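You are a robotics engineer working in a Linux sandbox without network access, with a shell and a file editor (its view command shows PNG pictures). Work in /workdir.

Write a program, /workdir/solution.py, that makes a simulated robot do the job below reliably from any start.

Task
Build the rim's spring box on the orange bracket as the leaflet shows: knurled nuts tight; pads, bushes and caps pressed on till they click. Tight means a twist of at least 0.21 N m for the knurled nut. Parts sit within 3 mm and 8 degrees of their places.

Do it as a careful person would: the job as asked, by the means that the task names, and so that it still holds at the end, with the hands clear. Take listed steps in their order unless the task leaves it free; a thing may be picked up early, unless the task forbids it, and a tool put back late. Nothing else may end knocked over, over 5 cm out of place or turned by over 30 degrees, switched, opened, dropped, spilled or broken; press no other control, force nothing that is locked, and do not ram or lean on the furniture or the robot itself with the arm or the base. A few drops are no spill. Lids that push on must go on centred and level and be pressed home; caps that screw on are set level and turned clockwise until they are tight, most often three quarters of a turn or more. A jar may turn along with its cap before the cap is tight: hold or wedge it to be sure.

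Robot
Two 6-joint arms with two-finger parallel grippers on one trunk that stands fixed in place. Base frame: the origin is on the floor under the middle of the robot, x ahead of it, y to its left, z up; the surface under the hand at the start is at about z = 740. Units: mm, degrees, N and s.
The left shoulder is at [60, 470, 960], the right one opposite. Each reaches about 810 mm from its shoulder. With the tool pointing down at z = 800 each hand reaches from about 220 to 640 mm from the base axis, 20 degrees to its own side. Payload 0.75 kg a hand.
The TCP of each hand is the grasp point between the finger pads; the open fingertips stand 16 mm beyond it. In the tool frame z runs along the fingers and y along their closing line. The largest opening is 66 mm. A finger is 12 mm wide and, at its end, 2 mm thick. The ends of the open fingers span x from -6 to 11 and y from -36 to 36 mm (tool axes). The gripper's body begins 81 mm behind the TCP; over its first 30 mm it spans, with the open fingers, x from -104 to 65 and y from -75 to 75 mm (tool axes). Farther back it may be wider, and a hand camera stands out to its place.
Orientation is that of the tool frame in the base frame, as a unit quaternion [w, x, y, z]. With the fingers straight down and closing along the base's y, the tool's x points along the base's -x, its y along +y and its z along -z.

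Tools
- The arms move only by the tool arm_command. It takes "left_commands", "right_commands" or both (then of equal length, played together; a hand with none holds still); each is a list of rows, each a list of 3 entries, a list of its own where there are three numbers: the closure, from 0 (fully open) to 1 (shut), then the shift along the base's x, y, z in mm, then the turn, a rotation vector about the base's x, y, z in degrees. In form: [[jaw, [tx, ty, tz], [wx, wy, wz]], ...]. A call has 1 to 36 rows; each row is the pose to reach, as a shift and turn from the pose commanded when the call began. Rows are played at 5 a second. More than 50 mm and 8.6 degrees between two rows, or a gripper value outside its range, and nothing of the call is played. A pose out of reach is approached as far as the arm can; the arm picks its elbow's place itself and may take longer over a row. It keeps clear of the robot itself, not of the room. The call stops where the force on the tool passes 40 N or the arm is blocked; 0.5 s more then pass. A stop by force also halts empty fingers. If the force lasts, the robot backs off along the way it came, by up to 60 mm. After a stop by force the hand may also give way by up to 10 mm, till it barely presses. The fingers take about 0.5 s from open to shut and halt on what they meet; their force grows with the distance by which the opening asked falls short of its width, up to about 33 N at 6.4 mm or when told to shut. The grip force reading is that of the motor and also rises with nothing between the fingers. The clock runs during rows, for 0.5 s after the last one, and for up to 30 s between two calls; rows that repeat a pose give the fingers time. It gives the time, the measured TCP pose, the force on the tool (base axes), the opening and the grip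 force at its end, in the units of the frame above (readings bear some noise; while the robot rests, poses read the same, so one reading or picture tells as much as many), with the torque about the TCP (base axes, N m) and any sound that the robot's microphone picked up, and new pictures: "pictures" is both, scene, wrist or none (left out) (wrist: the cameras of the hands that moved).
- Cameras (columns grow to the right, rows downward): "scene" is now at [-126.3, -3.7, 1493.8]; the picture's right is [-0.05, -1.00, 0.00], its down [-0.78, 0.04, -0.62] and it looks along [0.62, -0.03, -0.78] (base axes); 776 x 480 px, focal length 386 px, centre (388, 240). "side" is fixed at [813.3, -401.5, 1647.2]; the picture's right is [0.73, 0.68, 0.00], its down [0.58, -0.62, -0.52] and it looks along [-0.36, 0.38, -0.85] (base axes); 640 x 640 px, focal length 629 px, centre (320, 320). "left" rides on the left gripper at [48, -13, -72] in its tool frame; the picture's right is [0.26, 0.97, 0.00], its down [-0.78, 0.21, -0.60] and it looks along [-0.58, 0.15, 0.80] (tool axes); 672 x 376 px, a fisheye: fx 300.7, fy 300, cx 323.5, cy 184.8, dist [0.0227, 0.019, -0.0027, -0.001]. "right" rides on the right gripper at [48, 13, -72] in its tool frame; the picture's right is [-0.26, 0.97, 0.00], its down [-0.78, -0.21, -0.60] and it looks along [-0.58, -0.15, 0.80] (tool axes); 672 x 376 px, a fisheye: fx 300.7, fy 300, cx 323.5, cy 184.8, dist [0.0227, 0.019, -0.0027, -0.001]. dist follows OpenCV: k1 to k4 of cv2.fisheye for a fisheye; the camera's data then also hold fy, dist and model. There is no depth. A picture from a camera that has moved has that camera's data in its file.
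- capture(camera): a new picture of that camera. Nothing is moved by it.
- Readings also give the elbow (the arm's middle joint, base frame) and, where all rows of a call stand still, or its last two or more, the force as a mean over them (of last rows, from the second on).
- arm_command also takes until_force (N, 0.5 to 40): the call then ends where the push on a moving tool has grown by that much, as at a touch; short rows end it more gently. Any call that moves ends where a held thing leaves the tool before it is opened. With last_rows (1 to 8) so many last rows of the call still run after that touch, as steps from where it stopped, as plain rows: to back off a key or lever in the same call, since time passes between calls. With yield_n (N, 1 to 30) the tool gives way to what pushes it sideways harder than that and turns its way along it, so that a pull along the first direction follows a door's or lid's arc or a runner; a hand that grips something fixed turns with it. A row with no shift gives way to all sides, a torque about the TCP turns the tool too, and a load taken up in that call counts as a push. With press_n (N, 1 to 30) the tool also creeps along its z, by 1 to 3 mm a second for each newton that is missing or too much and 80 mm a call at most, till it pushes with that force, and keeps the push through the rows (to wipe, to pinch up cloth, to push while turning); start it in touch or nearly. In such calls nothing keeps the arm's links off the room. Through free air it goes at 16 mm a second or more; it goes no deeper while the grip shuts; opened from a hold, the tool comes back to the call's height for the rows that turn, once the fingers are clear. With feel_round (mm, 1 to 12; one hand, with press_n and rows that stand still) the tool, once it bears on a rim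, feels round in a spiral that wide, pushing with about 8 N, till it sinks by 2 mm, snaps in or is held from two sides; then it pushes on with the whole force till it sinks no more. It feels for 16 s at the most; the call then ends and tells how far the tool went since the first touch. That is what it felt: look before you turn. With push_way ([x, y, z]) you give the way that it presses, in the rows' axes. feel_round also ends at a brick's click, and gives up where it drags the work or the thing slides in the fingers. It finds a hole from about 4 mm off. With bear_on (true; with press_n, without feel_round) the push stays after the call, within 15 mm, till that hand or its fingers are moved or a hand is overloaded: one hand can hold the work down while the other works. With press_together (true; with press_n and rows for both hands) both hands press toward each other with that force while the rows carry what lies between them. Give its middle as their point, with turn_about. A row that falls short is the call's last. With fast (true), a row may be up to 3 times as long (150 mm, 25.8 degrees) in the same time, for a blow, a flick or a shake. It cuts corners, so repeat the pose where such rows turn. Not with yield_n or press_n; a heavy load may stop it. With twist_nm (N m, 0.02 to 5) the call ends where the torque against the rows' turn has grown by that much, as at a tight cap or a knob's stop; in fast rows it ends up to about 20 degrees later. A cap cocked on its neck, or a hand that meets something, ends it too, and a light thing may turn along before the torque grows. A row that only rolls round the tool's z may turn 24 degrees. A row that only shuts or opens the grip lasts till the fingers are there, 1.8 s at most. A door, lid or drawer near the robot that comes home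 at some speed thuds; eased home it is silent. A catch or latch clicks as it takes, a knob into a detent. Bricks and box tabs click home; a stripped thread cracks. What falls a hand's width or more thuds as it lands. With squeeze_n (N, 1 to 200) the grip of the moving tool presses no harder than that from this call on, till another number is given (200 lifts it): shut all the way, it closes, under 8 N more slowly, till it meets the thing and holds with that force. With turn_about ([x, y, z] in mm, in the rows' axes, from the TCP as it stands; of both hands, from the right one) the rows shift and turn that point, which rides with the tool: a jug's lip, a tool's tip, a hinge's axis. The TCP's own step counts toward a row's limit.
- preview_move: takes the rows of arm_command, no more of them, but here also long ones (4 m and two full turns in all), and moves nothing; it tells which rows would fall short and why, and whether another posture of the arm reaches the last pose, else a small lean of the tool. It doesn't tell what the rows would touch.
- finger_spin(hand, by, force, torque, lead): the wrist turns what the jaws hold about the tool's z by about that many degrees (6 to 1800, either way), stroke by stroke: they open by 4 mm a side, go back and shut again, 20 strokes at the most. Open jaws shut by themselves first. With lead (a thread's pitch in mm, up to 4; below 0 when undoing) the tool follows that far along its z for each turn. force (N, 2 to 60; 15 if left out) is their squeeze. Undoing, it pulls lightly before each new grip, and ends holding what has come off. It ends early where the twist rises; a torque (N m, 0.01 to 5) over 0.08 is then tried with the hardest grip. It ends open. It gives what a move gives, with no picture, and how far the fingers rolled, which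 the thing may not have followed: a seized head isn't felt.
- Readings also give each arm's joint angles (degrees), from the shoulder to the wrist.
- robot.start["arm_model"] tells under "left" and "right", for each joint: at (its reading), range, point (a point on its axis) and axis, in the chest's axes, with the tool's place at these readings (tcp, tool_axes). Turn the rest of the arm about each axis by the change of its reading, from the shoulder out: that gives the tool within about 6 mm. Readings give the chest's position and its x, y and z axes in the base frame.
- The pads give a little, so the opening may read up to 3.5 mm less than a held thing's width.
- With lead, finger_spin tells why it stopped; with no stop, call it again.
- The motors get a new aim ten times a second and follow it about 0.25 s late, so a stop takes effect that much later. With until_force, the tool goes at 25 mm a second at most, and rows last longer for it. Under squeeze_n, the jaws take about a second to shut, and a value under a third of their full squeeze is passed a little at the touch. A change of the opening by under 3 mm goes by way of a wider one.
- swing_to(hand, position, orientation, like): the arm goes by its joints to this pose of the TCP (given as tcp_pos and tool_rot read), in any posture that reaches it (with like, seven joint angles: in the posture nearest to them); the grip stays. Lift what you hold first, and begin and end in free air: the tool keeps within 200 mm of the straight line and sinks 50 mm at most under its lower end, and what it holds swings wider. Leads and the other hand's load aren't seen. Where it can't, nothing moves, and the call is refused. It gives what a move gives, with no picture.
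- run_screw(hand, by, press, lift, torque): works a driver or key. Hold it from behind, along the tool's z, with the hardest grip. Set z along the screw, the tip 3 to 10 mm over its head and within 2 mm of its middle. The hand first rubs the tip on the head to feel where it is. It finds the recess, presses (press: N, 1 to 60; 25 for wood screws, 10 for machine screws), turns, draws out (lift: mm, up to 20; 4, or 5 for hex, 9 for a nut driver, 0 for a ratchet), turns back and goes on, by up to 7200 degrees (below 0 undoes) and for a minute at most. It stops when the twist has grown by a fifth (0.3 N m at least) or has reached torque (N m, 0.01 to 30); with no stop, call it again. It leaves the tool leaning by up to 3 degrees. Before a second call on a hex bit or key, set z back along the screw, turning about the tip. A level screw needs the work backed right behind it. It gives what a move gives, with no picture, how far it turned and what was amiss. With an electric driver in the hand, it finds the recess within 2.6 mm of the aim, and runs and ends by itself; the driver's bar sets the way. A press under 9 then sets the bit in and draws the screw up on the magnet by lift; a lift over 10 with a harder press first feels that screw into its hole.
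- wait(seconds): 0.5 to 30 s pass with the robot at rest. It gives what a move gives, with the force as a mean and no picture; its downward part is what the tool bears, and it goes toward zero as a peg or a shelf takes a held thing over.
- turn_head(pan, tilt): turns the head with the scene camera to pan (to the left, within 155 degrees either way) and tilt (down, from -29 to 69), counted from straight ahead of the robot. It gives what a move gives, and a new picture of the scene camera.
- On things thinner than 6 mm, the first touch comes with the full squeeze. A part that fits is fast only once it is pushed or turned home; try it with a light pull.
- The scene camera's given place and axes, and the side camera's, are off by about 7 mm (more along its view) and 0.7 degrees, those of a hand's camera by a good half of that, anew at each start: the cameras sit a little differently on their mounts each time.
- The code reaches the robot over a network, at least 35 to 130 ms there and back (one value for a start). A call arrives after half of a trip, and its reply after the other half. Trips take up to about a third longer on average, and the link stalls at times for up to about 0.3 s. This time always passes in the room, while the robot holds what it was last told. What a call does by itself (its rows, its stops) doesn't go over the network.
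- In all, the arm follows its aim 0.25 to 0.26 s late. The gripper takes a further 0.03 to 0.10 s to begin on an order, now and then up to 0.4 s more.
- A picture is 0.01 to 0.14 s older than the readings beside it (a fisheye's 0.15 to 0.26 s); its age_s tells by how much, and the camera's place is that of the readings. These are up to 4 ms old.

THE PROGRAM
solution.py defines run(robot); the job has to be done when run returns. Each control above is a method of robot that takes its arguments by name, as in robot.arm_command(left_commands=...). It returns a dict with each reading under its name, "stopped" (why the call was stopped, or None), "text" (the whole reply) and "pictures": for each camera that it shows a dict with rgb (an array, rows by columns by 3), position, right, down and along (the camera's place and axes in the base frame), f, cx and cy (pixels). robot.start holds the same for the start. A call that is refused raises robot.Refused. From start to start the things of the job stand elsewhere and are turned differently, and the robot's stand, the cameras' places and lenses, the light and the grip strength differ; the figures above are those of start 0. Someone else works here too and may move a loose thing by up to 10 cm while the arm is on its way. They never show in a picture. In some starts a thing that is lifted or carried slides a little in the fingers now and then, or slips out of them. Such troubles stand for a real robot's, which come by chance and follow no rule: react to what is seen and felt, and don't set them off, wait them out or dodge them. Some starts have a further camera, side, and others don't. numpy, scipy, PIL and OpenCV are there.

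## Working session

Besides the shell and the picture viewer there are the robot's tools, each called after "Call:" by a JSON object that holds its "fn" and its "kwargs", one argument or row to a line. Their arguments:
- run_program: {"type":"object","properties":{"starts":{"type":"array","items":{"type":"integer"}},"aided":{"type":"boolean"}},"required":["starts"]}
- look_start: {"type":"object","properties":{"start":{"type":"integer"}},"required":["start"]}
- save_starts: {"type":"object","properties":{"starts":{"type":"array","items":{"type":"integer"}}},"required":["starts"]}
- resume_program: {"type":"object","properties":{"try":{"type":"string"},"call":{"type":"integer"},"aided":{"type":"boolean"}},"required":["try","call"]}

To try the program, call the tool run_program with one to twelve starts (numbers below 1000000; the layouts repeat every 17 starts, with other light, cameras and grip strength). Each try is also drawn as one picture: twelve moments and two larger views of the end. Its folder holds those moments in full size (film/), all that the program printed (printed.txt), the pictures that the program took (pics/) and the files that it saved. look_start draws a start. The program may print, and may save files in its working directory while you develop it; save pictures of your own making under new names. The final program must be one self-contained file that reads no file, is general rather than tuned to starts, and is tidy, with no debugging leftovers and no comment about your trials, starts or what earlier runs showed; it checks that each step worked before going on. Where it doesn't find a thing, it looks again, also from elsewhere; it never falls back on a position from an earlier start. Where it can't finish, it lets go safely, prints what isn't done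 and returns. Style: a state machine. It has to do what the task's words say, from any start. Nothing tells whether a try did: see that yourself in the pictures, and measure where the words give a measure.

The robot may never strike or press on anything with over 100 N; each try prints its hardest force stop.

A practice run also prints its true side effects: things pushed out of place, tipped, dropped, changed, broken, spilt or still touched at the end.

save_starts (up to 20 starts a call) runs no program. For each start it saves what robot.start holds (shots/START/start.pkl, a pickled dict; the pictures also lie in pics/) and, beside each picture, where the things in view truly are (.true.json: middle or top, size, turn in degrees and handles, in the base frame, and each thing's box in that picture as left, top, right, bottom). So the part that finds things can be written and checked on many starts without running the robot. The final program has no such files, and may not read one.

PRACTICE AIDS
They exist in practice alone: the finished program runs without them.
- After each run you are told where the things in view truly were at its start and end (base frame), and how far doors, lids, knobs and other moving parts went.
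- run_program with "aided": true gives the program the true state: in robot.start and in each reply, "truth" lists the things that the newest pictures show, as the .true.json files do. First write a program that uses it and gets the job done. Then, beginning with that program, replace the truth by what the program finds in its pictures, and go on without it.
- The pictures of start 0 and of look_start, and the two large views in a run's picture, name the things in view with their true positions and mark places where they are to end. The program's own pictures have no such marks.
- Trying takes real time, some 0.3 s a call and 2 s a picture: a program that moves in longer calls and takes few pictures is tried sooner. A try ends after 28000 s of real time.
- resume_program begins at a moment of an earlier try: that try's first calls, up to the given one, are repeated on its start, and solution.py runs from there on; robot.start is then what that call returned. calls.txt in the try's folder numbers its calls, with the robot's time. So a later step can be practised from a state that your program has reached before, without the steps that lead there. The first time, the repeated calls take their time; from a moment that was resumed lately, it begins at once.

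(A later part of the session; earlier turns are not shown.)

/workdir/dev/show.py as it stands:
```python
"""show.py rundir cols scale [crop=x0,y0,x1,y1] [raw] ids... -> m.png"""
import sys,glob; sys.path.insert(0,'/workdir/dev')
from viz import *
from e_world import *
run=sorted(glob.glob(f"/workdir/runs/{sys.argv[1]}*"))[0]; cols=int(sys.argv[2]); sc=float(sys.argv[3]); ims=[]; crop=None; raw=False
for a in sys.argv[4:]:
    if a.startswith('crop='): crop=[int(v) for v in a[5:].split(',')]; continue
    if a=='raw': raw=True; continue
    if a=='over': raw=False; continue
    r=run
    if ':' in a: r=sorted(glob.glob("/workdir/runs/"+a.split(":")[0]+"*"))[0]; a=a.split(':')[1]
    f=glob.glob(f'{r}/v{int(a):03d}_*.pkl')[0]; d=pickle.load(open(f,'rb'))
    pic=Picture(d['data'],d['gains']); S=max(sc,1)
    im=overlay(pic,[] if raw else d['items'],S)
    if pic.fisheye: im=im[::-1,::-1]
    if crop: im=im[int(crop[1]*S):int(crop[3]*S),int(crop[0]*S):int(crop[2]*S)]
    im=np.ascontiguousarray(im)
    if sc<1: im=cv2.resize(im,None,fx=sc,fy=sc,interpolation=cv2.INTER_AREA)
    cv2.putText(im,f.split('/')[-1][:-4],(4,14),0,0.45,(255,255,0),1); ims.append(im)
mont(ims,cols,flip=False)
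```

```bash
cd /workdir; python3 dev/show.py 048_start110 2 1.0 over 417 418 450 451; W=230 ./L 048_start110 "^\[.*#1010\]" "play|settle" | grep -E "LOOK|part|hold|sight" | cut -c1-170 | head -50
```

```text
1010 sight right tray [-24.4 -19. 0.2 -0.4 -0.3 7.2] share 1.0 149 v455_right_tray
1010 LOOK FOR nut [560. -340. 0.] 125 [(np.float64(1.1), 'table', [574.0, -360.0, 6.0], [0.0, 0.0, 1.0]), (np.float64(0.39), 'table', [593.0, -125.0, 13.0], [-0.7, 0.7, -
1012 sight right tray [-5. 3.2 0.2 0.2 -0.1 0.3] share 0.97 56 v457_right_tray
1012 LOOK FOR nut [573.6 -360.2 5.7] 63.0 [(np.float64(1.19), 'table', [569.0, -358.0, 6.0], [-0.0, -0.0, 1.0]), (np.float64(0.12), 'table', [574.0, -331.0, 14.0], [0.0, 
1012 hold nut tool [-0. -0. 66.] 2.0
1014 part [-6.2 14.7 0.1 -0. 0. 0.] share 0.34 cover 1.0 37 v459_part
1024 sight right tray [-2.2 3.1 0.3 -0.3 -0.5 7.] share 0.99 105 v463_right_tray
1024 LOOK FOR nut [560. -340. 0.] 125 [(np.float64(1.13), 'table', [574.0, -361.0, 6.0], [0.0, 0.0, 1.0]), (np.float64(0.3), 'table', [573.0, -337.0, 14.0], [-1.0, -0.1, 
1026 sight right tray [-2.7 -0.1 -0.1 0.3 -0.1 0.6] share 0.97 62 v465_right_tray
1026 LOOK FOR nut [573.6 -361.3 5.9] 63.0 [(np.float64(1.24), 'table', [571.0, -361.0, 6.0], [-0.0, 0.0, 1.0]), (np.float64(0.18), 'table', [569.0, -341.0, 14.0], [-1.0, 
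1026 hold nut tool [-0. -0. 60.] 3.0
1028 part [-5.7 14.5 0.3 -0. -0. 0.] share 0.29 cover 1.0 30 v467_part
1038 sight right tray [0.4 -0.6 -0.3 -0.4 -0.3 6.9] share 0.98 105 v471_right_tray
1038 LOOK FOR nut [560. -340. 0.] 125 [(np.float64(1.17), 'table', [573.0, -361.0, 6.0], [0.0, 0.0, 1.0]), (np.float64(0.3), 'table', [574.0, -330.0, 14.0], [-0.1, 1.0, 0
1040 sight right tray [-2.5 0.1 0.2 0.4 0. 0.5] share 0.98 63 v473_right_tray
1040 LOOK FOR nut [573.4 -361. 5.9] 63.0 [(np.float64(1.21), 'table', [571.0, -361.0, 6.0], [-0.0, -0.0, 1.0]), (np.float64(0.22), 'table', [569.0, -341.0, 14.0], [-1.0, 
1040 hold nut tool [-0. -0. 60.] 3.0
1042 part [-4.7 14.9 0.6 -0. -0. -0.] share 0.31 cover 1.0 34 v475_part
1052 sight right tray [0. -0.5 0. -0.3 -0.2 6.8] share 0.96 111 v479_right_tray
1052 LOOK FOR nut [560. -340. 0.] 125 [(np.float64(1.19), 'table', [574.0, -361.0, 6.0], [0.0, 0.0, 1.0]), (np.float64(0.53), 'rack', [672.0, -314.0, 26.0], [-0.1, 1.0, -
1054 sight right tray [-2.8 -0.3 0. 0.5 0. 0.5] share 0.97 62 v481_right_tray
1054 LOOK FOR nut [573.5 -361. 5.8] 63.0 [(np.float64(1.18), 'table', [571.0, -361.0, 6.0], [-0.0, 0.0, 1.0]), (np.float64(0.17), 'table', [566.0, -342.0, 14.0], [-0.9, -
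1054 hold nut tool [-0. -0. 54.] 3.0
1056 part [-3. 15.7 0.5 -0. -0. -0.] share 0.35 cover 0.99 39 v483_part
1066 sight right tray [0.2 -1. 0.1 -0.4 -0.2 6.8] share 0.95 111 v487_right_tray
1066 LOOK FOR nut [560. -340. 0.] 125 [(np.float64(1.18), 'table', [573.0, -361.0, 6.0], [0.0, 0.0, 1.0]), (np.float64(0.27), 'table', [573.0, -334.0, 6.0], [-0.0, 0.0, 1
1068 sight right tray [-2.5 -0.2 0.1 0.5 0. 0.6] share 0.95 62 v489_right_tray
1068 LOOK FOR nut [573.5 -361.1 6.] 63.0 [(np.float64(0.57), 'table', [571.0, -362.0, 14.0], [-0.9, -0.4, 0.0]), (np.float64(0.17), 'table', [569.0, -341.0, 14.0], [-1.0,
1070 sight right tray [0.2 -0.8 0.9 0.2 0.4 -0.3] share 0.98 109 v491_right_tray
1070 LOOK FOR nut [570.7 -362.3 13.8] 63.0 [(np.float64(1.17), 'table', [573.0, -362.0, 6.0], [-0.0, -0.0, 1.0]), (np.float64(0.22), 'table', [571.0, -343.0, 14.0], [-1.0
1070 hold nut tool [-0. -0. 54.] 2.0
1072 part [-2. 16.6 0.3 0. 0. -0.] share 0.29 cover 0.99 28 v493_part
1082 sight right tray [0.9 -1.3 -0.9 -0.6 -0.2 7.1] share 0.95 110 v497_right_tray
1082 LOOK FOR nut [560. -340. 0.] 125 [(np.float64(1.17), 'table', [574.0, -361.0, 6.0], [0.0, 0.0, 1.0]), (np.float64(0.38), 'table', [518.0, -336.0, 14.0], [-0.1, 1.0, 
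1084 sight right tray [-2.9 -0.3 0.2 0.3 -0. 0.3] share 0.97 61 v499_right_tray
1084 LOOK FOR nut [573.9 -360.9 6.] 63.0 [(np.float64(1.19), 'table', [571.0, -361.0, 6.0], [-0.0, 0.0, 1.0]), (np.float64(0.14), 'table', [566.0, -342.0, 14.0], [-0.8, -
1084 hold nut tool [-0. -0. 54.] 2.0
1086 part [-2.7 16. 0.4 -0. -0. -0.] share 0.45 cover 1.0 48 v501_part
1096 sight right tray [0.2 -0.6 0.1 -0.4 -0.2 7.] share 0.97 114 v505_right_tray
1096 LOOK FOR nut [560. -340. 0.] 125 [(np.float64(1.17), 'table', [574.0, -361.0, 6.0], [0.0, -0.0, 1.0]), (np.float64(0.55), 'rack', [673.0, -314.0, 26.0], [-0.1, 1.0, 
1098 sight right tray [-2.8 0.1 0. 0.5 0. 0.4] share 0.97 63 v507_right_tray
1098 LOOK FOR nut [573.6 -361. 6.] 63.0 [(np.float64(1.21), 'table', [571.0, -361.0, 6.0], [-0.0, -0.0, 1.0]), (np.float64(0.25), 'table', [570.0, -341.0, 14.0], [-0.9, 0
1098 hold nut tool [-0. -0. 54.] 3.0
1100 part [-1.8 15.7 0.1 0. -0. -0.] share 0.29 cover 1.0 31 v509_part
```

View /workdir/m.png

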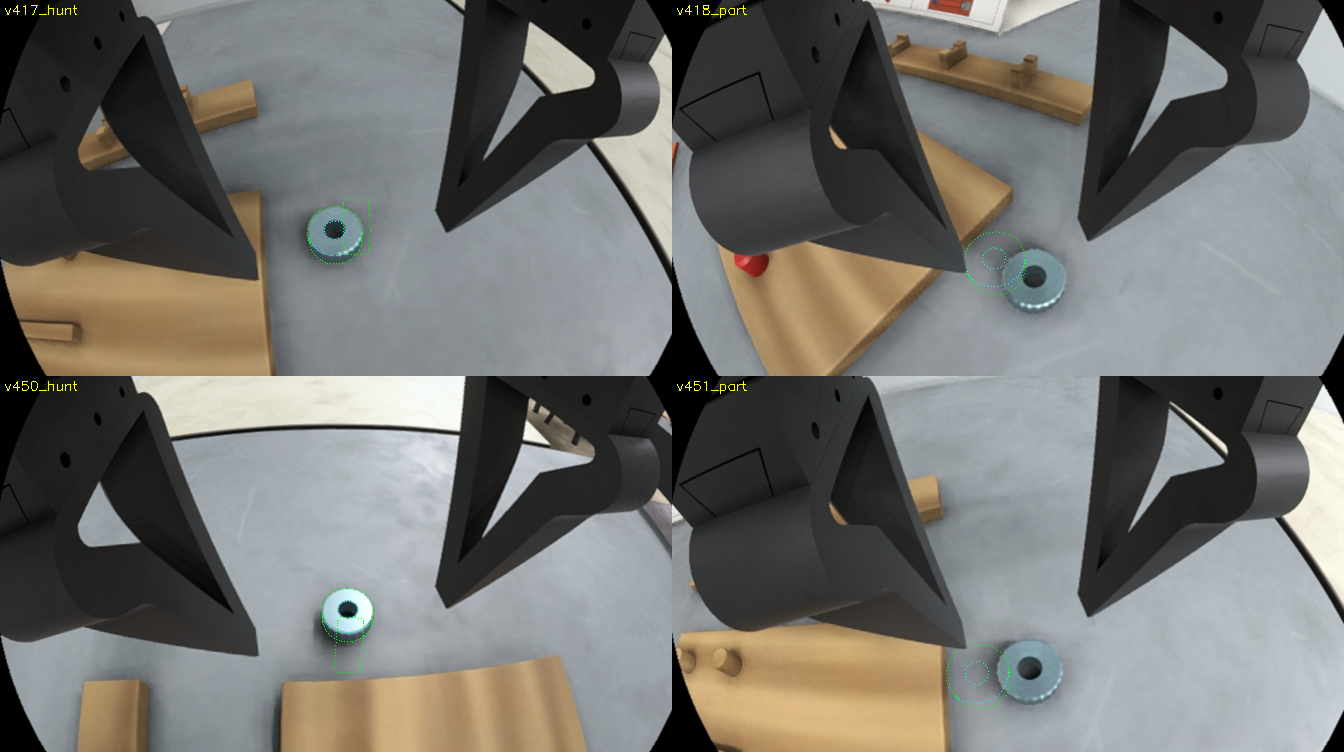

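```bash
cd /workdir; cat src/b_vision.py; cat dev/hooks.py; cat dev/t_inhand.py
```

```text
from a_geometry import *  #dev

# ----------------------------------------------------------------------------
# Pictures
# ----------------------------------------------------------------------------

def ramp(value, low, high):
    return np.clip((value - low) / (high - low), 0, 1)


def grey_gains(rgb):
    """Channel gains that make the picture's prevailing grey neutral."""
    pixels = rgb[::3, ::3].reshape(-1, 3).astype(float)
    pixels = pixels[(pixels.mean(1) > 70) & (pixels.max(1) < 245)]
    tint = pixels / pixels.mean(1, keepdims=True)
    middle = np.median(tint, 0)
    for width in (0.15, 0.08):
        middle = np.median(tint[np.abs(tint - middle).max(1) < width], 0)
    return 1 / middle


class Picture:
    """A picture with its lens and the camera's pose as the robot tells it."""

    def __init__(self, data, gains):
        self.data = data
        self.gains = gains  #dev
        self.rgb = cv2.GaussianBlur(data['rgb'].astype(np.float32), (0, 0), 0.7) * np.float32(gains)
        self.rgb *= np.clip(120 / max(np.percentile(self.rgb[::4, ::4].mean(2), 75), 1), 0.65, 1.4)
        self.height, self.width = self.rgb.shape[:2]
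        axes = Rotation.from_matrix(np.c_[data['right'], data['down'], data['along']])
        self.told = frame(data['position'], axes.as_matrix())
        self.fisheye = data.get('model') == 'fisheye'
        self.focal = np.array([data['f'], data.get('fy', data['f'])])
        self.centre = np.array([data['cx'], data['cy']]) - 0.5
        self.maps = {}

    def project(self, points):
        """Pixels of points in the camera's frame."""
        points = np.asarray(points, float)
        if not self.fisheye:
            return points[..., :2] / np.maximum(points[..., 2:], 1e-3) * self.focal + self.centre
        aside = np.maximum(np.linalg.norm(points[..., :2], axis=-1, keepdims=True), 1e-9)
        angle = np.minimum(np.arctan2(aside, points[..., 2:]), 1.5)
        bent = angle * np.polyval(np.r_[self.data['dist'][::-1], 1], angle ** 2)
        return points[..., :2] * (bent / aside) * self.focal + self.centre

    def shows(self, pixels, margin=3):
        inside = ((pixels > margin) & (pixels < np.array([self.width, self.height]) - 1 - margin)).all(-1)
        if self.fisheye:
            inside &= np.linalg.norm(pixels - self.centre, axis=-1) < 1.08 * self.focal[0]
        return inside

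    def likeness(self, paint):
        """How much each pixel looks like a paint, from 0 to 1."""
        if paint not in self.maps:
            r, g, b = np.moveaxis(self.rgb, -1, 0)
            total = r + g + b + 20
            self.maps[paint] = np.float32(PAINTS[paint]((r - g) / total, (g - b) / total, total / 3))
        return self.maps[paint]


# Each paint as a function of warmth (red over green), yellowness (green over blue) and brightness.
PAINTS = {
    'orange': lambda w, y, v: ramp(w, 0.13, 0.25) * ramp(y, 0.0, 0.05),
    'red': lambda w, y, v: ramp(w, 0.18, 0.32) * ramp(y, 0.09, 0.04),
    'blue': lambda w, y, v: ramp(y, -0.05, -0.13),
    'wood': lambda w, y, v: ramp(y, 0.04, 0.10) * ramp(w, 0.22, 0.16) * ramp(w, 0.0, 0.04),
    'brass': lambda w, y, v: ramp(y - w, 0.07, 0.14),
    'olive': lambda w, y, v: ramp(y, 0.05, 0.11) * ramp(w, 0.24, 0.15),
    'steel': lambda w, y, v: ramp(w + y, 0.14, 0.03) * ramp(v, 40, 70) * ramp(y, -0.14, -0.07),
    'white': lambda w, y, v: ramp(np.abs(w) + np.abs(y), 0.14, 0.05) * (0.7 * ramp(v, 35, 65) + 0.3 * ramp(v, 90, 170)),
    'black': lambda w, y, v: ramp(v, 90, 60) * ramp(np.abs(w) + np.abs(y), 0.22, 0.12),
    'finger': lambda w, y, v: ramp(v, 100, 55),
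}
# These take on the colours round them, so their edges count whatever the colour.
SHINY = ('steel', 'brass', 'white')


def sample(image, pixels):
    pixels = np.float32(pixels)
    values = cv2.remap(image, pixels[..., 0], pixels[..., 1], cv2.INTER_LINEAR, borderMode=cv2.BORDER_REPLICATE)
    return values.reshape(pixels.shape[:-1] + image.shape[2:])


# ----------------------------------------------------------------------------
# Fitting a model's edges to a picture
# ----------------------------------------------------------------------------

class Edges:
    """The edge points of a model that a camera should see, with what hides them taken out."""

    def __init__(self, picture, solids, pose, hiders=(), step=2.0):
        eye = inv(pose)[:3, 3]
        rows, paints, holes = [], [], []
        for solid in solids:
            part = solid.outline(carry(inv(solid.pose), eye), step)
            R = solid.pose[:3, :3]
            rows.append(np.c_[carry(solid.pose, part[:, :3]), part[:, 3:6] @ R.T, part[:, 6:9] @ R.T, part[:, 9]])
            paints += [solid.paint] * len(part)
            holes += [isinstance(solid, Hole) and solid.paint in SHINY] * len(part)
        rows, paints = np.vstack(rows), np.array(paints)
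        everything = list(solids) + placed(hiders, inv(pose))
        sight = rows[:, :3] - eye
        distance = np.linalg.norm(sight, axis=1)
        across = unit(np.cross(rows[:, 3:6], sight))
        across *= np.sign((across * rows[:, 6:9]).sum(1) + 1e-9)[:, None]
        shown = first_hit(everything, eye, unit(sight))[0] > distance - 1.4
        shown &= picture.shows(picture.project(carry(pose, rows[:, :3])))
        depth, index = first_hit(everything, eye, unit(unit(sight) + 0.008 * across))
        behind = np.where(np.isfinite(depth), np.array([s.paint for s in everything])[index], '')
        shown &= (behind != 'finger') | ~np.isin(paints, ('black', 'finger'))
        self.points, self.tangents, self.across = rows[shown, :3], rows[shown, 3:6], across[shown]
        self.paints, self.holes = paints[shown], np.array(holes)[shown]
        self.bold = (behind != paints)[shown] & (rows[shown, 9] > 0)

    def in_picture(self, picture, pose):
        """Pixel of each point, and the outward normal there."""
        pixels = picture.project(carry(pose, self.points))
        along = unit(picture.project(carry(pose, self.points + 0.1 * self.tangents)) - pixels)
        normals = np.c_[-along[:, 1], along[:, 0]]
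        outward = picture.project(carry(pose, self.points + 0.1 * self.across)) - pixels
        return pixels, normals * np.sign((normals * outward).sum(1) + 1e-12)[:, None]

    def paint_along(self, picture, pixels):
        values = np.zeros(pixels.shape[:-1], np.float32)
        for paint in set(self.paints):
            mine = self.paints == paint
            values[mine] = sample(picture.likeness(paint), pixels[mine])
        return values

    def match(self, picture, pose, reach):
        """Look across each point for the picture's edge: its pixel, the normal and a weight."""
        pixels, normals = self.in_picture(picture, pose)
        offsets = np.arange(-reach - 2, reach + 3)
        line = pixels[:, None] + offsets[:, None] * normals[:, None]
        aside = np.c_[normals[:, 1], -normals[:, 0]][:, None]
        colour = sum(sample(picture.rgb, line + k * aside) for k in (-1, 0, 1)) / 3
        paint = self.paint_along(picture, line)
        slope = np.linalg.norm(colour[:, 2:] - colour[:, :-2], axis=2)
        before, here, after = slope[:, :-2], slope[:, 1:-1], slope[:, 2:]
        inner, outer = paint[:, :-4], paint[:, 4:]
        vague = np.isin(self.paints, SHINY)[:, None] * (0.15 if reach <= 6 else 0.05)
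        fitting = np.where(self.bold[:, None], np.maximum(inner - outer, 0) + 0.12 * inner + vague,
                           (0.4 * np.minimum(inner, outer) + vague) * (reach <= 4 + 2 * self.holes)[:, None])
        score = fitting * here / (here + 25) * ((here >= before) & (here > after) & (here > 5))
        score *= picture.shows(line[:, 2:-2], 1)
        best = np.argmax(score * np.exp(-0.5 * (offsets[2:-2] / reach) ** 2), 1)
        pick = np.arange(len(best)), best
        bend = np.minimum(before[pick] - 2 * here[pick] + after[pick], -1e-3)
        found = offsets[2:-2][best] + np.clip(0.5 * (before[pick] - after[pick]) / bend, -0.5, 0.5)
        return pixels + found[:, None] * normals, normals, score[pick] * (1 + 3 * self.holes)


class Fit:
    """Pose of a model in the camera's frame, refined from a guess on the picture's edges.

    slack is the guess's uncertainty along and about the model's own axes. share tells how
    much of the outline was found again, and cover how much of it has the right paint inside.
    """

    def __init__(self, picture, solids, guess, slack, hiders=(), reaches=(12, 7, 4, 3), step=2.0, start=None):
        self.pose, self.share, self.cover, self.count = guess if start is None else start, 0.0, 0.0, 0
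        slack = np.maximum(np.asarray(slack, float), 1e-3)
        state = untwist(inv(guess) @ self.pose)
        for reach in reaches:
            edges = Edges(picture, solids, self.pose, hiders, step)
            if edges.bold.sum() < 8:
                return
            targets, normals, weights = edges.match(picture, self.pose, reach)

            def misses(v):
                return ((picture.project(carry(guess @ twist(v), edges.points)) - targets) * normals).sum(1)

            for width in (reach, reach / 2, reach / 3, reach / 4):
                miss = misses(state)
                slopes = np.transpose([(misses(state + 0.01 * e) - miss) / 0.01 for e in np.eye(6)])
                trust = 0.5 * weights / (1 + (miss / max(width, 0.7)) ** 2) ** 2
                normal = slopes.T @ (trust[:, None] * slopes) + np.diag(slack ** -2)
                state -= np.linalg.solve(normal, slopes.T @ (trust * miss) + state / slack ** 2)
            self.pose = guess @ twist(state)
        agreed = (np.abs(misses(state)) < 1.5) & (weights > 0.04)
        self.count = int((agreed & edges.bold).sum())
        self.share = self.count / edges.bold.sum()
        pixels, normals = edges.in_picture(picture, self.pose)
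        self.cover = float(edges.paint_along(picture, pixels - 3.5 * normals)[edges.bold].mean())


def best_guess(picture, solids, guess, moves, hiders=(), step=4.0, gap=3.0):
    """Of some moves of a model (in its own frame), the one whose outline best parts paint from ground."""
    edges = Edges(picture, solids, guess, hiders, step)
    if edges.bold.sum() < 8:
        return guess, 0.0
    _, normals = edges.in_picture(picture, guess)
    poses = guess @ np.asarray(moves)
    points = np.einsum('mij,nj->nmi', poses[:, :3, :3], edges.points) + poses[:, :3, 3]
    pixels = picture.project(points)
    contrast = sum(edges.paint_along(picture, pixels - k * gap * normals[:, None])
                   - edges.paint_along(picture, pixels + k * gap * normals[:, None]) for k in (1, 2)) / 2
    step = np.linalg.norm(sample(picture.rgb, pixels - gap * normals[:, None])
                          - sample(picture.rgb, pixels + gap * normals[:, None]), axis=-1)
    contrast += 0.6 * np.isin(edges.paints, SHINY)[:, None] * step / (step + 25)
    scores = (contrast * picture.shows(pixels))[edges.bold].mean(0)
    return poses[np.argmax(scores)], float(scores.max())


def evidence(picture, solids, pose, hiders):
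    """By how many mm a model's edges that show in the picture, inner ones too, exceed those that do not."""
    edges = Edges(picture, solids, pose, hiders, 1.0)
    if not len(edges.points):
        return 0.0
    pixels, normals = edges.in_picture(picture, pose)
    colour = sample(picture.rgb, pixels[:, None] + np.arange(-2, 3)[:, None] * normals[:, None])
    slope = np.linalg.norm(colour[:, 2:] - colour[:, :-2], axis=2).max(1)
    return float(((slope - 12) / (slope + 12)).sum())
"""dev-only logging"""
import pickle, numpy as np, time
np.set_printoptions(precision=1,suppress=True,linewidth=220)
N=[0]; LINK=[None]; TRUTH=[None]
def log(*a):
    t=LINK[0].latest['time'] if LINK[0] else 0
    with open('log.txt','a') as f: print(f'[{t:6.1f} #{LINK[0].calls if LINK[0] else 0}]',*a,file=f)
def keep(tag,picture,items,**more):
    N[0]+=1
    name=f'v{N[0]:03d}_{tag.replace(" ","_")}'
    pickle.dump(dict(data=picture.data,gains=picture.gains,items=items,truth=TRUTH[0],**more),open(name+'.pkl','wb'))
    return name
def ckpt(m,tag):
    l=m.job.link; r,l.robot=l.robot,None; full=l.latest; l.latest={k:v for k,v in full.items() if k!='pictures'}
    pickle.dump(m,open(f'ck_{tag}.pkl','wb')); l.robot,l.latest=r,full
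    log('CKPT',tag,'call',l.calls)
def restore(robot,run,tag):
    import glob
    m=pickle.load(open(sorted(glob.glob(f"/workdir/runs/{run}*/ck_{tag}.pkl"),key=len)[0],'rb')); m.job.link.robot=robot; LINK[0]=m.job.link
    import c_kit
    for p in m.world.parts: p.kind=c_kit.KINDS[p.name]
    return m
def said(r):
    return ' | '.join(l for l in r['text'].split('\n') if not l.startswith(('left_','right_','chest','head ','time','left joints','right joints','stops so far')))

NAMES={'bush':'bush','pad':'pad','rocker':'rocker','pin':'hinge pin','pin cap':'pin cap','cup':'cup','spring':'spring','keeper':'keeper','washer':'washer','nut':'nut','thread cap':'thread cap'}
def truth(name):
    t=TRUTH[0]
    if not t: return ''
    if isinstance(t,dict): t=t.get('things',t)
    try: return 'TRUE '+' '.join(str([round(v,1) for v in x['centre']])+('T%d'%x['tilt'] if x.get('tilt',0)>6 else '') for x in t if x['name'].endswith(name)).replace(', ',',')
    except Exception as e: return 'TRUE? '+str(t)[:300]
import os,sys,glob,collections,re; sys.path.insert(0,'/workdir/dev')
from viz import *
from e_world import *
run=sys.argv[1]; want=sys.argv[2:]
res=collections.defaultdict(list)
def load(d,v): return pickle.load(open(f'{d}/{v}.pkl','rb'))
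for d in sorted(glob.glob(f'/workdir/runs/{run}*')):
    L=open(d+'/log.txt').read().split('\n'); name=None; sight=None; parts=[]
    for l in L:
        m=re.search(r'==== \w+ (.*)',l)
        if m: name=m.group(1)
        m=re.search(r'sight bracket.*(v\d+_bracket)',l)
        if m: sight=m.group(1); parts=[]
        m=re.search(r'  part .*share ([\d.]+).*(v\d+_part)',l)
        if m: parts.append((float(m.group(1)),m.group(2)))
        if 'line up' in l and parts and name!='rocker' and (not want or name in want):
            b=load(d,sight); p=load(d,parts[0][1]); T=b['truth']
            if not T: continue
            if isinstance(T,dict): T=T['things']
            br=[t for t in T if t['name']=='rim bracket']; c=[t for t in T if t['name'].endswith(name)]
            if not br or not c: continue
            B=frame((*br[0]['centre'][:2],740),rot(z=br[0]['yaw']+90))
            solids,pose,hid=p['items'][0]
            if os.environ.get('FREE'):
                pic=Picture(p['data'],p['gains']); fit=Fit(pic,solids,pose,(8,8,8,.3,.3,.3),hid,reaches=(4,3,3,3),step=1.0); pose=fit.pose
            loc=inv(b['items'][0][1])@pose@inv(p['pivot'])
            mid=carry(loc,KINDS[name].height/2*UP)
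            tr=min((carry(inv(B),t['centre']) for t in c),key=lambda x:length(x-mid))
            eye=inv(b['items'][0][1])[:3,3]; los=unit(mid-eye)
            res[name].append((d.split('start')[-1],tr-mid,(tr-mid)@los,np.cross(los,tr-mid)))
for k,v in res.items():
    e=np.array([x[1] for x in v]); ok=np.linalg.norm(e,axis=1)<12
    print(k,len(v),'true-believed mean',e[ok].mean(0),'sd',e[ok].std(0),'along sight',np.mean([x[2] for x,o in zip(v,ok) if o]).round(2),np.std([x[2] for x,o in zip(v,ok) if o]).round(2))
    if want:
        for x in v: print('  ',x[0],x[1].round(1),round(x[2],1))
```

```bash
cd /workdir; ls; wc -l src/*; cat solution.py; cat build.py
```

```text
L
S
build.py
dev
final.py
lay.py
m.png
m1.png
m2.png
mont.py
pics
runs
shots
solution.py
src
src_043
src_044
src_045
src_047
src_048
start0
      0 src/__pycache__
    245 src/a_geometry.py
    215 src/b_vision.py
    200 src/c_kit.py
    379 src/d_arm.py
    221 src/e_world.py
    180 src/f_plans.py
    463 src/g_job.py
    353 src/h_steps.py
      7 src/head.txt
    253 src/i_machine.py
   2516 total
import sys; sys.path.insert(0,'/workdir/src')
from i_machine import *
"""Concatenate src/*.py without the #dev lines -> final.py"""
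import glob,re,sys
out=[]
for f in sorted(glob.glob('/workdir/src/[a-z]_*.py')):
    out.append(''.join(l for l in open(f) if not l.rstrip().endswith('#dev')).strip('\n'))
text=open('/workdir/src/head.txt').read()+'\n\n\n'.join(out)+'\n'
text=re.sub(r'\n{4,}','\n\n\n',text)
open(sys.argv[1] if len(sys.argv)>1 else '/workdir/final.py','w').write(text); print(text.count('\n'),'lines')wc: src/__pycache__: Is a directory
```

```bash
cd /workdir; cat src/head.txt src/a_geometry.py src/b_vision.py
```

```text
"""Builds the rim's spring box on the orange bracket, in the leaflet's order.

The head finds the bracket, the rocker, the trays and the rack. The bracket is slid to where both
hands reach it. Each part is then found, taken, lined up and fitted under the eye of the hand's
camera, by fitting the kit's shapes to the edges in the picture, and is checked before the next one.
A part that is moved or slips is searched for and taken again. Assembly is the state machine.
"""
import re
from enum import Enum
from functools import lru_cache

import cv2
import numpy as np
from scipy.linalg import block_diag
from scipy.spatial import ConvexHull
from scipy.spatial.transform import Rotation
import sys; sys.path.insert(0, '/workdir/dev')  #dev
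from hooks import log, keep, LINK, TRUTH, ckpt, restore, said, truth  #dev

# ----------------------------------------------------------------------------
# Frames (4 x 4 matrices, mm and degrees)
# ----------------------------------------------------------------------------

UP = np.array([0.0, 0.0, 1.0])


def rot(x=0.0, y=0.0, z=0.0):
    """Rotation matrix of a rotation vector."""
    return Rotation.from_rotvec([x, y, z], degrees=True).as_matrix()


def rotvec(R):
    return Rotation.from_matrix(R).as_rotvec(degrees=True)


def frame(p=(0, 0, 0), R=None):
    T = np.eye(4)
    T[:3, 3] = p
    if R is not None:
        T[:3, :3] = R
    return T


def inv(T):
    return frame(-T[:3, :3].T @ T[:3, 3], T[:3, :3].T)


def carry(T, points):
    """Points given in frame T, expressed in its parent."""
    return np.asarray(points, float) @ T[:3, :3].T + T[:3, 3]


def shifted(T, d):
    """T moved along its parent's axes."""
    return frame(T[:3, 3] + d, T[:3, :3])


def twist(v):
    """Frame of a shift v[:3] and a turn v[3:]."""
    return frame(v[:3], rot(*v[3:]))


def untwist(T):
    return np.r_[T[:3, 3], rotvec(T[:3, :3])]


def offset_of(goal, T):
    """The shift and turn, in the parent's axes, that take T to goal."""
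    return np.r_[goal[:3, 3] - T[:3, 3], rotvec(goal[:3, :3] @ T[:3, :3].T)]


def between(a, b, share):
    step = offset_of(b, a) * share
    return frame(a[:3, 3] + step[:3], rot(*step[3:]) @ a[:3, :3])


def heading(T):
    return np.degrees(np.arctan2(T[1, 0], T[0, 0]))


def wrap(angle):
    return (angle + 180.0) % 360.0 - 180.0


def unit(v):
    v = np.asarray(v, float)
    return v / np.maximum(np.linalg.norm(v, axis=-1, keepdims=True), 1e-9)


def length(v):
    return float(np.linalg.norm(v))


# ----------------------------------------------------------------------------
# Solids. outline() gives rows of: point, tangent, outward direction, is-silhouette
# ----------------------------------------------------------------------------

def outline_rows(points, tangent, outward, silhouette):
    n = len(points)
    return np.c_[points, np.broadcast_to(tangent, (n, 3)), np.broadcast_to(outward, (n, 3)),
                 np.broadcast_to(silhouette, n)]


def spaced(size, step):
    """Fractions that divide a length evenly, its ends left out."""
    n = max(1, int(size / step))
    return (np.arange(n) + 0.5) / n


class Hull:
    """Convex solid round some points."""

    def __init__(self, paint, points):
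        self.paint = paint
        self.pose = np.eye(4)
        self.corners = points = np.asarray(points, float)
        hull = ConvexHull(points)
        self.planes = np.unique(hull.equations.round(6), axis=0)
        self.edges = []
        for i, others in enumerate(hull.neighbors):
            for j in others[others > i]:
                n1, n2 = hull.equations[i, :3], hull.equations[j, :3]
                if n1 @ n2 < 0.999:
                    a, b = points[np.intersect1d(hull.simplices[i], hull.simplices[j])]
                    self.edges.append((a, b, n1, n2))

    def entry(self, eye, rays):
        slope = rays @ self.planes[:, :3].T
        slope[np.abs(slope) < 1e-9] = 1e-9
        t = -(self.planes[:, :3] @ eye + self.planes[:, 3]) / slope
        near = np.where(slope < 0, t, -np.inf).max(1)
        far = np.where(slope > 0, t, np.inf).min(1)
        return np.where((near < far) & (near > 0), near, np.inf)

    def distance(self, points):
        return (points @ self.planes[:, :3].T + self.planes[:, 3]).max(-1)

    def outline(self, eye, step):
        rows = [np.zeros((0, 10))]
        for a, b, n1, n2 in self.edges:
            front1, front2 = n1 @ (eye - a) > 0, n2 @ (eye - a) > 0
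            if front1 or front2:
                points = a + np.outer(spaced(length(b - a), step), b - a)
                rows.append(outline_rows(points, unit(b - a), unit(n1 + n2), front1 != front2))
        return np.vstack(rows)


class Round:
    """Cylinder along the z of its pose, from z0 to z1; one can look into its top within mouth."""

    def __init__(self, paint, radius, z0, z1, pose=None, mouth=0.0, bevel=0.0):
        self.paint, self.radius, self.z0, self.z1 = paint, radius, z0, z1
        self.mouth, self.bevel = mouth, bevel
        self.pose = np.eye(4) if pose is None else pose
        self.corners = np.vstack([self.rim(radius) * radius + z * UP for z in (z0, z1)])

    def entry(self, eye, rays):
        a = np.maximum((rays[:, :2] ** 2).sum(1), 1e-12)
        b = rays[:, :2] @ eye[:2]
        square = b * b - a * (eye[:2] @ eye[:2] - self.radius ** 2)
        root = np.sqrt(np.maximum(square, 0))
        slope = np.where(np.abs(rays[:, 2]) < 1e-9, 1e-9, rays[:, 2])
        t0, t1 = (self.z0 - eye[2]) / slope, (self.z1 - eye[2]) / slope
        near = np.maximum((-b - root) / a, np.minimum(t0, t1))
        far = np.minimum((-b + root) / a, np.maximum(t0, t1))
        beside_mouth = np.linalg.norm(eye[:2] + near[:, None] * rays[:, :2], axis=1) >= self.mouth
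        return np.where((square > 0) & (near < far) & (near > 0) & beside_mouth, near, np.inf)

    def distance(self, points):
        return np.maximum(np.linalg.norm(points[..., :2], axis=-1) - self.radius,
                          np.maximum(self.z0 - points[..., 2], points[..., 2] - self.z1))

    def rim(self, step):
        angle = 2 * np.pi * spaced(max(2 * np.pi * self.radius, 16 * step), step)
        return np.c_[np.cos(angle), np.sin(angle), 0 * angle]

    def outline(self, eye, step):
        radial = self.rim(step)
        side_seen = radial @ eye > self.radius
        rows = []
        for z, way in ((self.z0, -1), (self.z1, 1)):
            face_seen = way * (eye[2] - z) > 0
            corner = unit(radial + way * UP)
            grazing = unit(abs(eye[2] - z) * radial + np.outer(np.abs(radial @ eye - self.radius), way * UP))
            normal = np.where((side_seen != face_seen)[:, None], grazing, corner)
            points = radial * self.radius + z * UP + self.bevel * (normal - np.sqrt(2) * corner)
            ring = outline_rows(points, np.cross(UP, radial), corner, side_seen != face_seen)
            rows.append(ring[side_seen | face_seen])
        distance = length(eye[:2])
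        if distance > self.radius:
            heights = self.z0 + (self.z1 - self.z0) * spaced(self.z1 - self.z0, step)
            for way in (-1, 1):
                angle = np.arctan2(eye[1], eye[0]) + way * np.arccos(self.radius / distance)
                out = np.array([np.cos(angle), np.sin(angle), 0])
                rows.append(outline_rows(out * self.radius + np.outer(heights, UP), UP, out, True))
        return np.vstack(rows)


class Hole(Round):
    """Mouth of a hole in a face that looks along the z of its pose."""

    def __init__(self, paint, radius, z, pose=None):
        super().__init__(paint, radius, z, z, pose)

    def entry(self, eye, rays):
        return np.full(len(rays), np.inf)

    def distance(self, points):
        return np.full(points.shape[:-1], np.inf)

    def outline(self, eye, step):
        radial = self.rim(step)
        rows = outline_rows(radial * self.radius + self.z0 * UP, np.cross(UP, radial), -radial,
                            radial @ eye > self.radius)
        return rows if eye[2] > self.z0 else rows[:0]


def box(paint, xs, ys, zs):
    return Hull(paint, [(x, y, z) for x in xs for y in ys for z in zs])


def placed(solids, T):
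    """Copies of solids, moved by T."""
    copies = []
    for solid in solids:
        twin = object.__new__(type(solid))
        twin.__dict__.update(solid.__dict__, pose=T @ solid.pose)
        copies.append(twin)
    return copies


def first_hit(solids, eye, rays):
    """Distance to the first solid along each ray, and that solid's index."""
    depth = []
    for solid in solids:
        back = inv(solid.pose)
        depth.append(solid.entry(carry(back, eye), rays @ back[:3, :3].T))
    return np.min(depth, 0), np.argmin(depth, 0)


def corners_of(solids):
    return np.vstack([carry(solid.pose, solid.corners) for solid in solids])


def bounds_of(solid):
    corners = carry(solid.pose, solid.corners)
    return corners.min(0), corners.max(0)


def clearance(solids, points):
    """Least distance from the solids to each set of points (the last but one axis)."""
    return np.min([s.distance(carry(inv(s.pose), points)).min(-1) for s in solids], 0)
from a_geometry import *  #dev

# ----------------------------------------------------------------------------
# Pictures
# ----------------------------------------------------------------------------

def ramp(value, low, high):
    return np.clip((value - low) / (high - low), 0, 1)


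def grey_gains(rgb):
    """Channel gains that make the picture's prevailing grey neutral."""
    pixels = rgb[::3, ::3].reshape(-1, 3).astype(float)
    pixels = pixels[(pixels.mean(1) > 70) & (pixels.max(1) < 245)]
    tint = pixels / pixels.mean(1, keepdims=True)
    middle = np.median(tint, 0)
    for width in (0.15, 0.08):
        middle = np.median(tint[np.abs(tint - middle).max(1) < width], 0)
    return 1 / middle


class Picture:
    """A picture with its lens and the camera's pose as the robot tells it."""

    def __init__(self, data, gains):
        self.data = data
        self.gains = gains  #dev
        self.rgb = cv2.GaussianBlur(data['rgb'].astype(np.float32), (0, 0), 0.7) * np.float32(gains)
        self.rgb *= np.clip(120 / max(np.percentile(self.rgb[::4, ::4].mean(2), 75), 1), 0.65, 1.4)
        self.height, self.width = self.rgb.shape[:2]
        axes = Rotation.from_matrix(np.c_[data['right'], data['down'], data['along']])
        self.told = frame(data['position'], axes.as_matrix())
        self.fisheye = data.get('model') == 'fisheye'
        self.focal = np.array([data['f'], data.get('fy', data['f'])])
        self.centre = np.array([data['cx'], data['cy']]) - 0.5
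        self.maps = {}

    def project(self, points):
        """Pixels of points in the camera's frame."""
        points = np.asarray(points, float)
        if not self.fisheye:
            return points[..., :2] / np.maximum(points[..., 2:], 1e-3) * self.focal + self.centre
        aside = np.maximum(np.linalg.norm(points[..., :2], axis=-1, keepdims=True), 1e-9)
        angle = np.minimum(np.arctan2(aside, points[..., 2:]), 1.5)
        bent = angle * np.polyval(np.r_[self.data['dist'][::-1], 1], angle ** 2)
        return points[..., :2] * (bent / aside) * self.focal + self.centre

    def shows(self, pixels, margin=3):
        inside = ((pixels > margin) & (pixels < np.array([self.width, self.height]) - 1 - margin)).all(-1)
        if self.fisheye:
            inside &= np.linalg.norm(pixels - self.centre, axis=-1) < 1.08 * self.focal[0]
        return inside

    def likeness(self, paint):
        """How much each pixel looks like a paint, from 0 to 1."""
        if paint not in self.maps:
            r, g, b = np.moveaxis(self.rgb, -1, 0)
            total = r + g + b + 20
            self.maps[paint] = np.float32(PAINTS[paint]((r - g) / total, (g - b) / total, total / 3))
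        return self.maps[paint]


# Each paint as a function of warmth (red over green), yellowness (green over blue) and brightness.
PAINTS = {
    'orange': lambda w, y, v: ramp(w, 0.13, 0.25) * ramp(y, 0.0, 0.05),
    'red': lambda w, y, v: ramp(w, 0.18, 0.32) * ramp(y, 0.09, 0.04),
    'blue': lambda w, y, v: ramp(y, -0.05, -0.13),
    'wood': lambda w, y, v: ramp(y, 0.04, 0.10) * ramp(w, 0.22, 0.16) * ramp(w, 0.0, 0.04),
    'brass': lambda w, y, v: ramp(y - w, 0.07, 0.14),
    'olive': lambda w, y, v: ramp(y, 0.05, 0.11) * ramp(w, 0.24, 0.15),
    'steel': lambda w, y, v: ramp(w + y, 0.14, 0.03) * ramp(v, 40, 70) * ramp(y, -0.14, -0.07),
    'white': lambda w, y, v: ramp(np.abs(w) + np.abs(y), 0.14, 0.05) * (0.7 * ramp(v, 35, 65) + 0.3 * ramp(v, 90, 170)),
    'black': lambda w, y, v: ramp(v, 90, 60) * ramp(np.abs(w) + np.abs(y), 0.22, 0.12),
    'finger': lambda w, y, v: ramp(v, 100, 55),
}
# These take on the colours round them, so their edges count whatever the colour.
SHINY = ('steel', 'brass', 'white')


def sample(image, pixels):
    pixels = np.float32(pixels)
    values = cv2.remap(image, pixels[..., 0], pixels[..., 1], cv2.INTER_LINEAR, borderMode=cv2.BORDER_REPLICATE)
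    return values.reshape(pixels.shape[:-1] + image.shape[2:])


# ----------------------------------------------------------------------------
# Fitting a model's edges to a picture
# ----------------------------------------------------------------------------

class Edges:
    """The edge points of a model that a camera should see, with what hides them taken out."""

    def __init__(self, picture, solids, pose, hiders=(), step=2.0):
        eye = inv(pose)[:3, 3]
        rows, paints, holes = [], [], []
        for solid in solids:
            part = solid.outline(carry(inv(solid.pose), eye), step)
            R = solid.pose[:3, :3]
            rows.append(np.c_[carry(solid.pose, part[:, :3]), part[:, 3:6] @ R.T, part[:, 6:9] @ R.T, part[:, 9]])
            paints += [solid.paint] * len(part)
            holes += [isinstance(solid, Hole) and solid.paint in SHINY] * len(part)
        rows, paints = np.vstack(rows), np.array(paints)
        everything = list(solids) + placed(hiders, inv(pose))
        sight = rows[:, :3] - eye
        distance = np.linalg.norm(sight, axis=1)
        across = unit(np.cross(rows[:, 3:6], sight))
        across *= np.sign((across * rows[:, 6:9]).sum(1) + 1e-9)[:, None]
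        shown = first_hit(everything, eye, unit(sight))[0] > distance - 1.4
        shown &= picture.shows(picture.project(carry(pose, rows[:, :3])))
        depth, index = first_hit(everything, eye, unit(unit(sight) + 0.008 * across))
        behind = np.where(np.isfinite(depth), np.array([s.paint for s in everything])[index], '')
        shown &= (behind != 'finger') | ~np.isin(paints, ('black', 'finger'))
        self.points, self.tangents, self.across = rows[shown, :3], rows[shown, 3:6], across[shown]
        self.paints, self.holes = paints[shown], np.array(holes)[shown]
        self.bold = (behind != paints)[shown] & (rows[shown, 9] > 0)

    def in_picture(self, picture, pose):
        """Pixel of each point, and the outward normal there."""
        pixels = picture.project(carry(pose, self.points))
        along = unit(picture.project(carry(pose, self.points + 0.1 * self.tangents)) - pixels)
        normals = np.c_[-along[:, 1], along[:, 0]]
        outward = picture.project(carry(pose, self.points + 0.1 * self.across)) - pixels
        return pixels, normals * np.sign((normals * outward).sum(1) + 1e-12)[:, None]

    def paint_along(self, picture, pixels):
        values = np.zeros(pixels.shape[:-1], np.float32)
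        for paint in set(self.paints):
            mine = self.paints == paint
            values[mine] = sample(picture.likeness(paint), pixels[mine])
        return values

    def match(self, picture, pose, reach):
        """Look across each point for the picture's edge: its pixel, the normal and a weight."""
        pixels, normals = self.in_picture(picture, pose)
        offsets = np.arange(-reach - 2, reach + 3)
        line = pixels[:, None] + offsets[:, None] * normals[:, None]
        aside = np.c_[normals[:, 1], -normals[:, 0]][:, None]
        colour = sum(sample(picture.rgb, line + k * aside) for k in (-1, 0, 1)) / 3
        paint = self.paint_along(picture, line)
        slope = np.linalg.norm(colour[:, 2:] - colour[:, :-2], axis=2)
        before, here, after = slope[:, :-2], slope[:, 1:-1], slope[:, 2:]
        inner, outer = paint[:, :-4], paint[:, 4:]
        vague = np.isin(self.paints, SHINY)[:, None] * (0.15 if reach <= 6 else 0.05)
        fitting = np.where(self.bold[:, None], np.maximum(inner - outer, 0) + 0.12 * inner + vague,
                           (0.4 * np.minimum(inner, outer) + vague) * (reach <= 4 + 2 * self.holes)[:, None])
        score = fitting * here / (here + 25) * ((here >= before) & (here > after) & (here > 5))
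        score *= picture.shows(line[:, 2:-2], 1)
        best = np.argmax(score * np.exp(-0.5 * (offsets[2:-2] / reach) ** 2), 1)
        pick = np.arange(len(best)), best
        bend = np.minimum(before[pick] - 2 * here[pick] + after[pick], -1e-3)
        found = offsets[2:-2][best] + np.clip(0.5 * (before[pick] - after[pick]) / bend, -0.5, 0.5)
        return pixels + found[:, None] * normals, normals, score[pick] * (1 + 3 * self.holes)


class Fit:
    """Pose of a model in the camera's frame, refined from a guess on the picture's edges.

    slack is the guess's uncertainty along and about the model's own axes. share tells how
    much of the outline was found again, and cover how much of it has the right paint inside.
    """

    def __init__(self, picture, solids, guess, slack, hiders=(), reaches=(12, 7, 4, 3), step=2.0, start=None):
        self.pose, self.share, self.cover, self.count = guess if start is None else start, 0.0, 0.0, 0
        slack = np.maximum(np.asarray(slack, float), 1e-3)
        state = untwist(inv(guess) @ self.pose)
        for reach in reaches:
            edges = Edges(picture, solids, self.pose, hiders, step)
            if edges.bold.sum() < 8:
                return
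            targets, normals, weights = edges.match(picture, self.pose, reach)

            def misses(v):
                return ((picture.project(carry(guess @ twist(v), edges.points)) - targets) * normals).sum(1)

            for width in (reach, reach / 2, reach / 3, reach / 4):
                miss = misses(state)
                slopes = np.transpose([(misses(state + 0.01 * e) - miss) / 0.01 for e in np.eye(6)])
                trust = 0.5 * weights / (1 + (miss / max(width, 0.7)) ** 2) ** 2
                normal = slopes.T @ (trust[:, None] * slopes) + np.diag(slack ** -2)
                state -= np.linalg.solve(normal, slopes.T @ (trust * miss) + state / slack ** 2)
            self.pose = guess @ twist(state)
        agreed = (np.abs(misses(state)) < 1.5) & (weights > 0.04)
        self.count = int((agreed & edges.bold).sum())
        self.share = self.count / edges.bold.sum()
        pixels, normals = edges.in_picture(picture, self.pose)
        self.cover = float(edges.paint_along(picture, pixels - 3.5 * normals)[edges.bold].mean())


def best_guess(picture, solids, guess, moves, hiders=(), step=4.0, gap=3.0):
    """Of some moves of a model (in its own frame), the one whose outline best parts paint from ground."""
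    edges = Edges(picture, solids, guess, hiders, step)
    if edges.bold.sum() < 8:
        return guess, 0.0
    _, normals = edges.in_picture(picture, guess)
    poses = guess @ np.asarray(moves)
    points = np.einsum('mij,nj->nmi', poses[:, :3, :3], edges.points) + poses[:, :3, 3]
    pixels = picture.project(points)
    contrast = sum(edges.paint_along(picture, pixels - k * gap * normals[:, None])
                   - edges.paint_along(picture, pixels + k * gap * normals[:, None]) for k in (1, 2)) / 2
    step = np.linalg.norm(sample(picture.rgb, pixels - gap * normals[:, None])
                          - sample(picture.rgb, pixels + gap * normals[:, None]), axis=-1)
    contrast += 0.6 * np.isin(edges.paints, SHINY)[:, None] * step / (step + 25)
    scores = (contrast * picture.shows(pixels))[edges.bold].mean(0)
    return poses[np.argmax(scores)], float(scores.max())


def evidence(picture, solids, pose, hiders):
    """By how many mm a model's edges that show in the picture, inner ones too, exceed those that do not."""
    edges = Edges(picture, solids, pose, hiders, 1.0)
    if not len(edges.points):
        return 0.0
    pixels, normals = edges.in_picture(picture, pose)
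    colour = sample(picture.rgb, pixels[:, None] + np.arange(-2, 3)[:, None] * normals[:, None])
    slope = np.linalg.norm(colour[:, 2:] - colour[:, :-2], axis=2).max(1)
    return float(((slope - 12) / (slope + 12)).sum())
```

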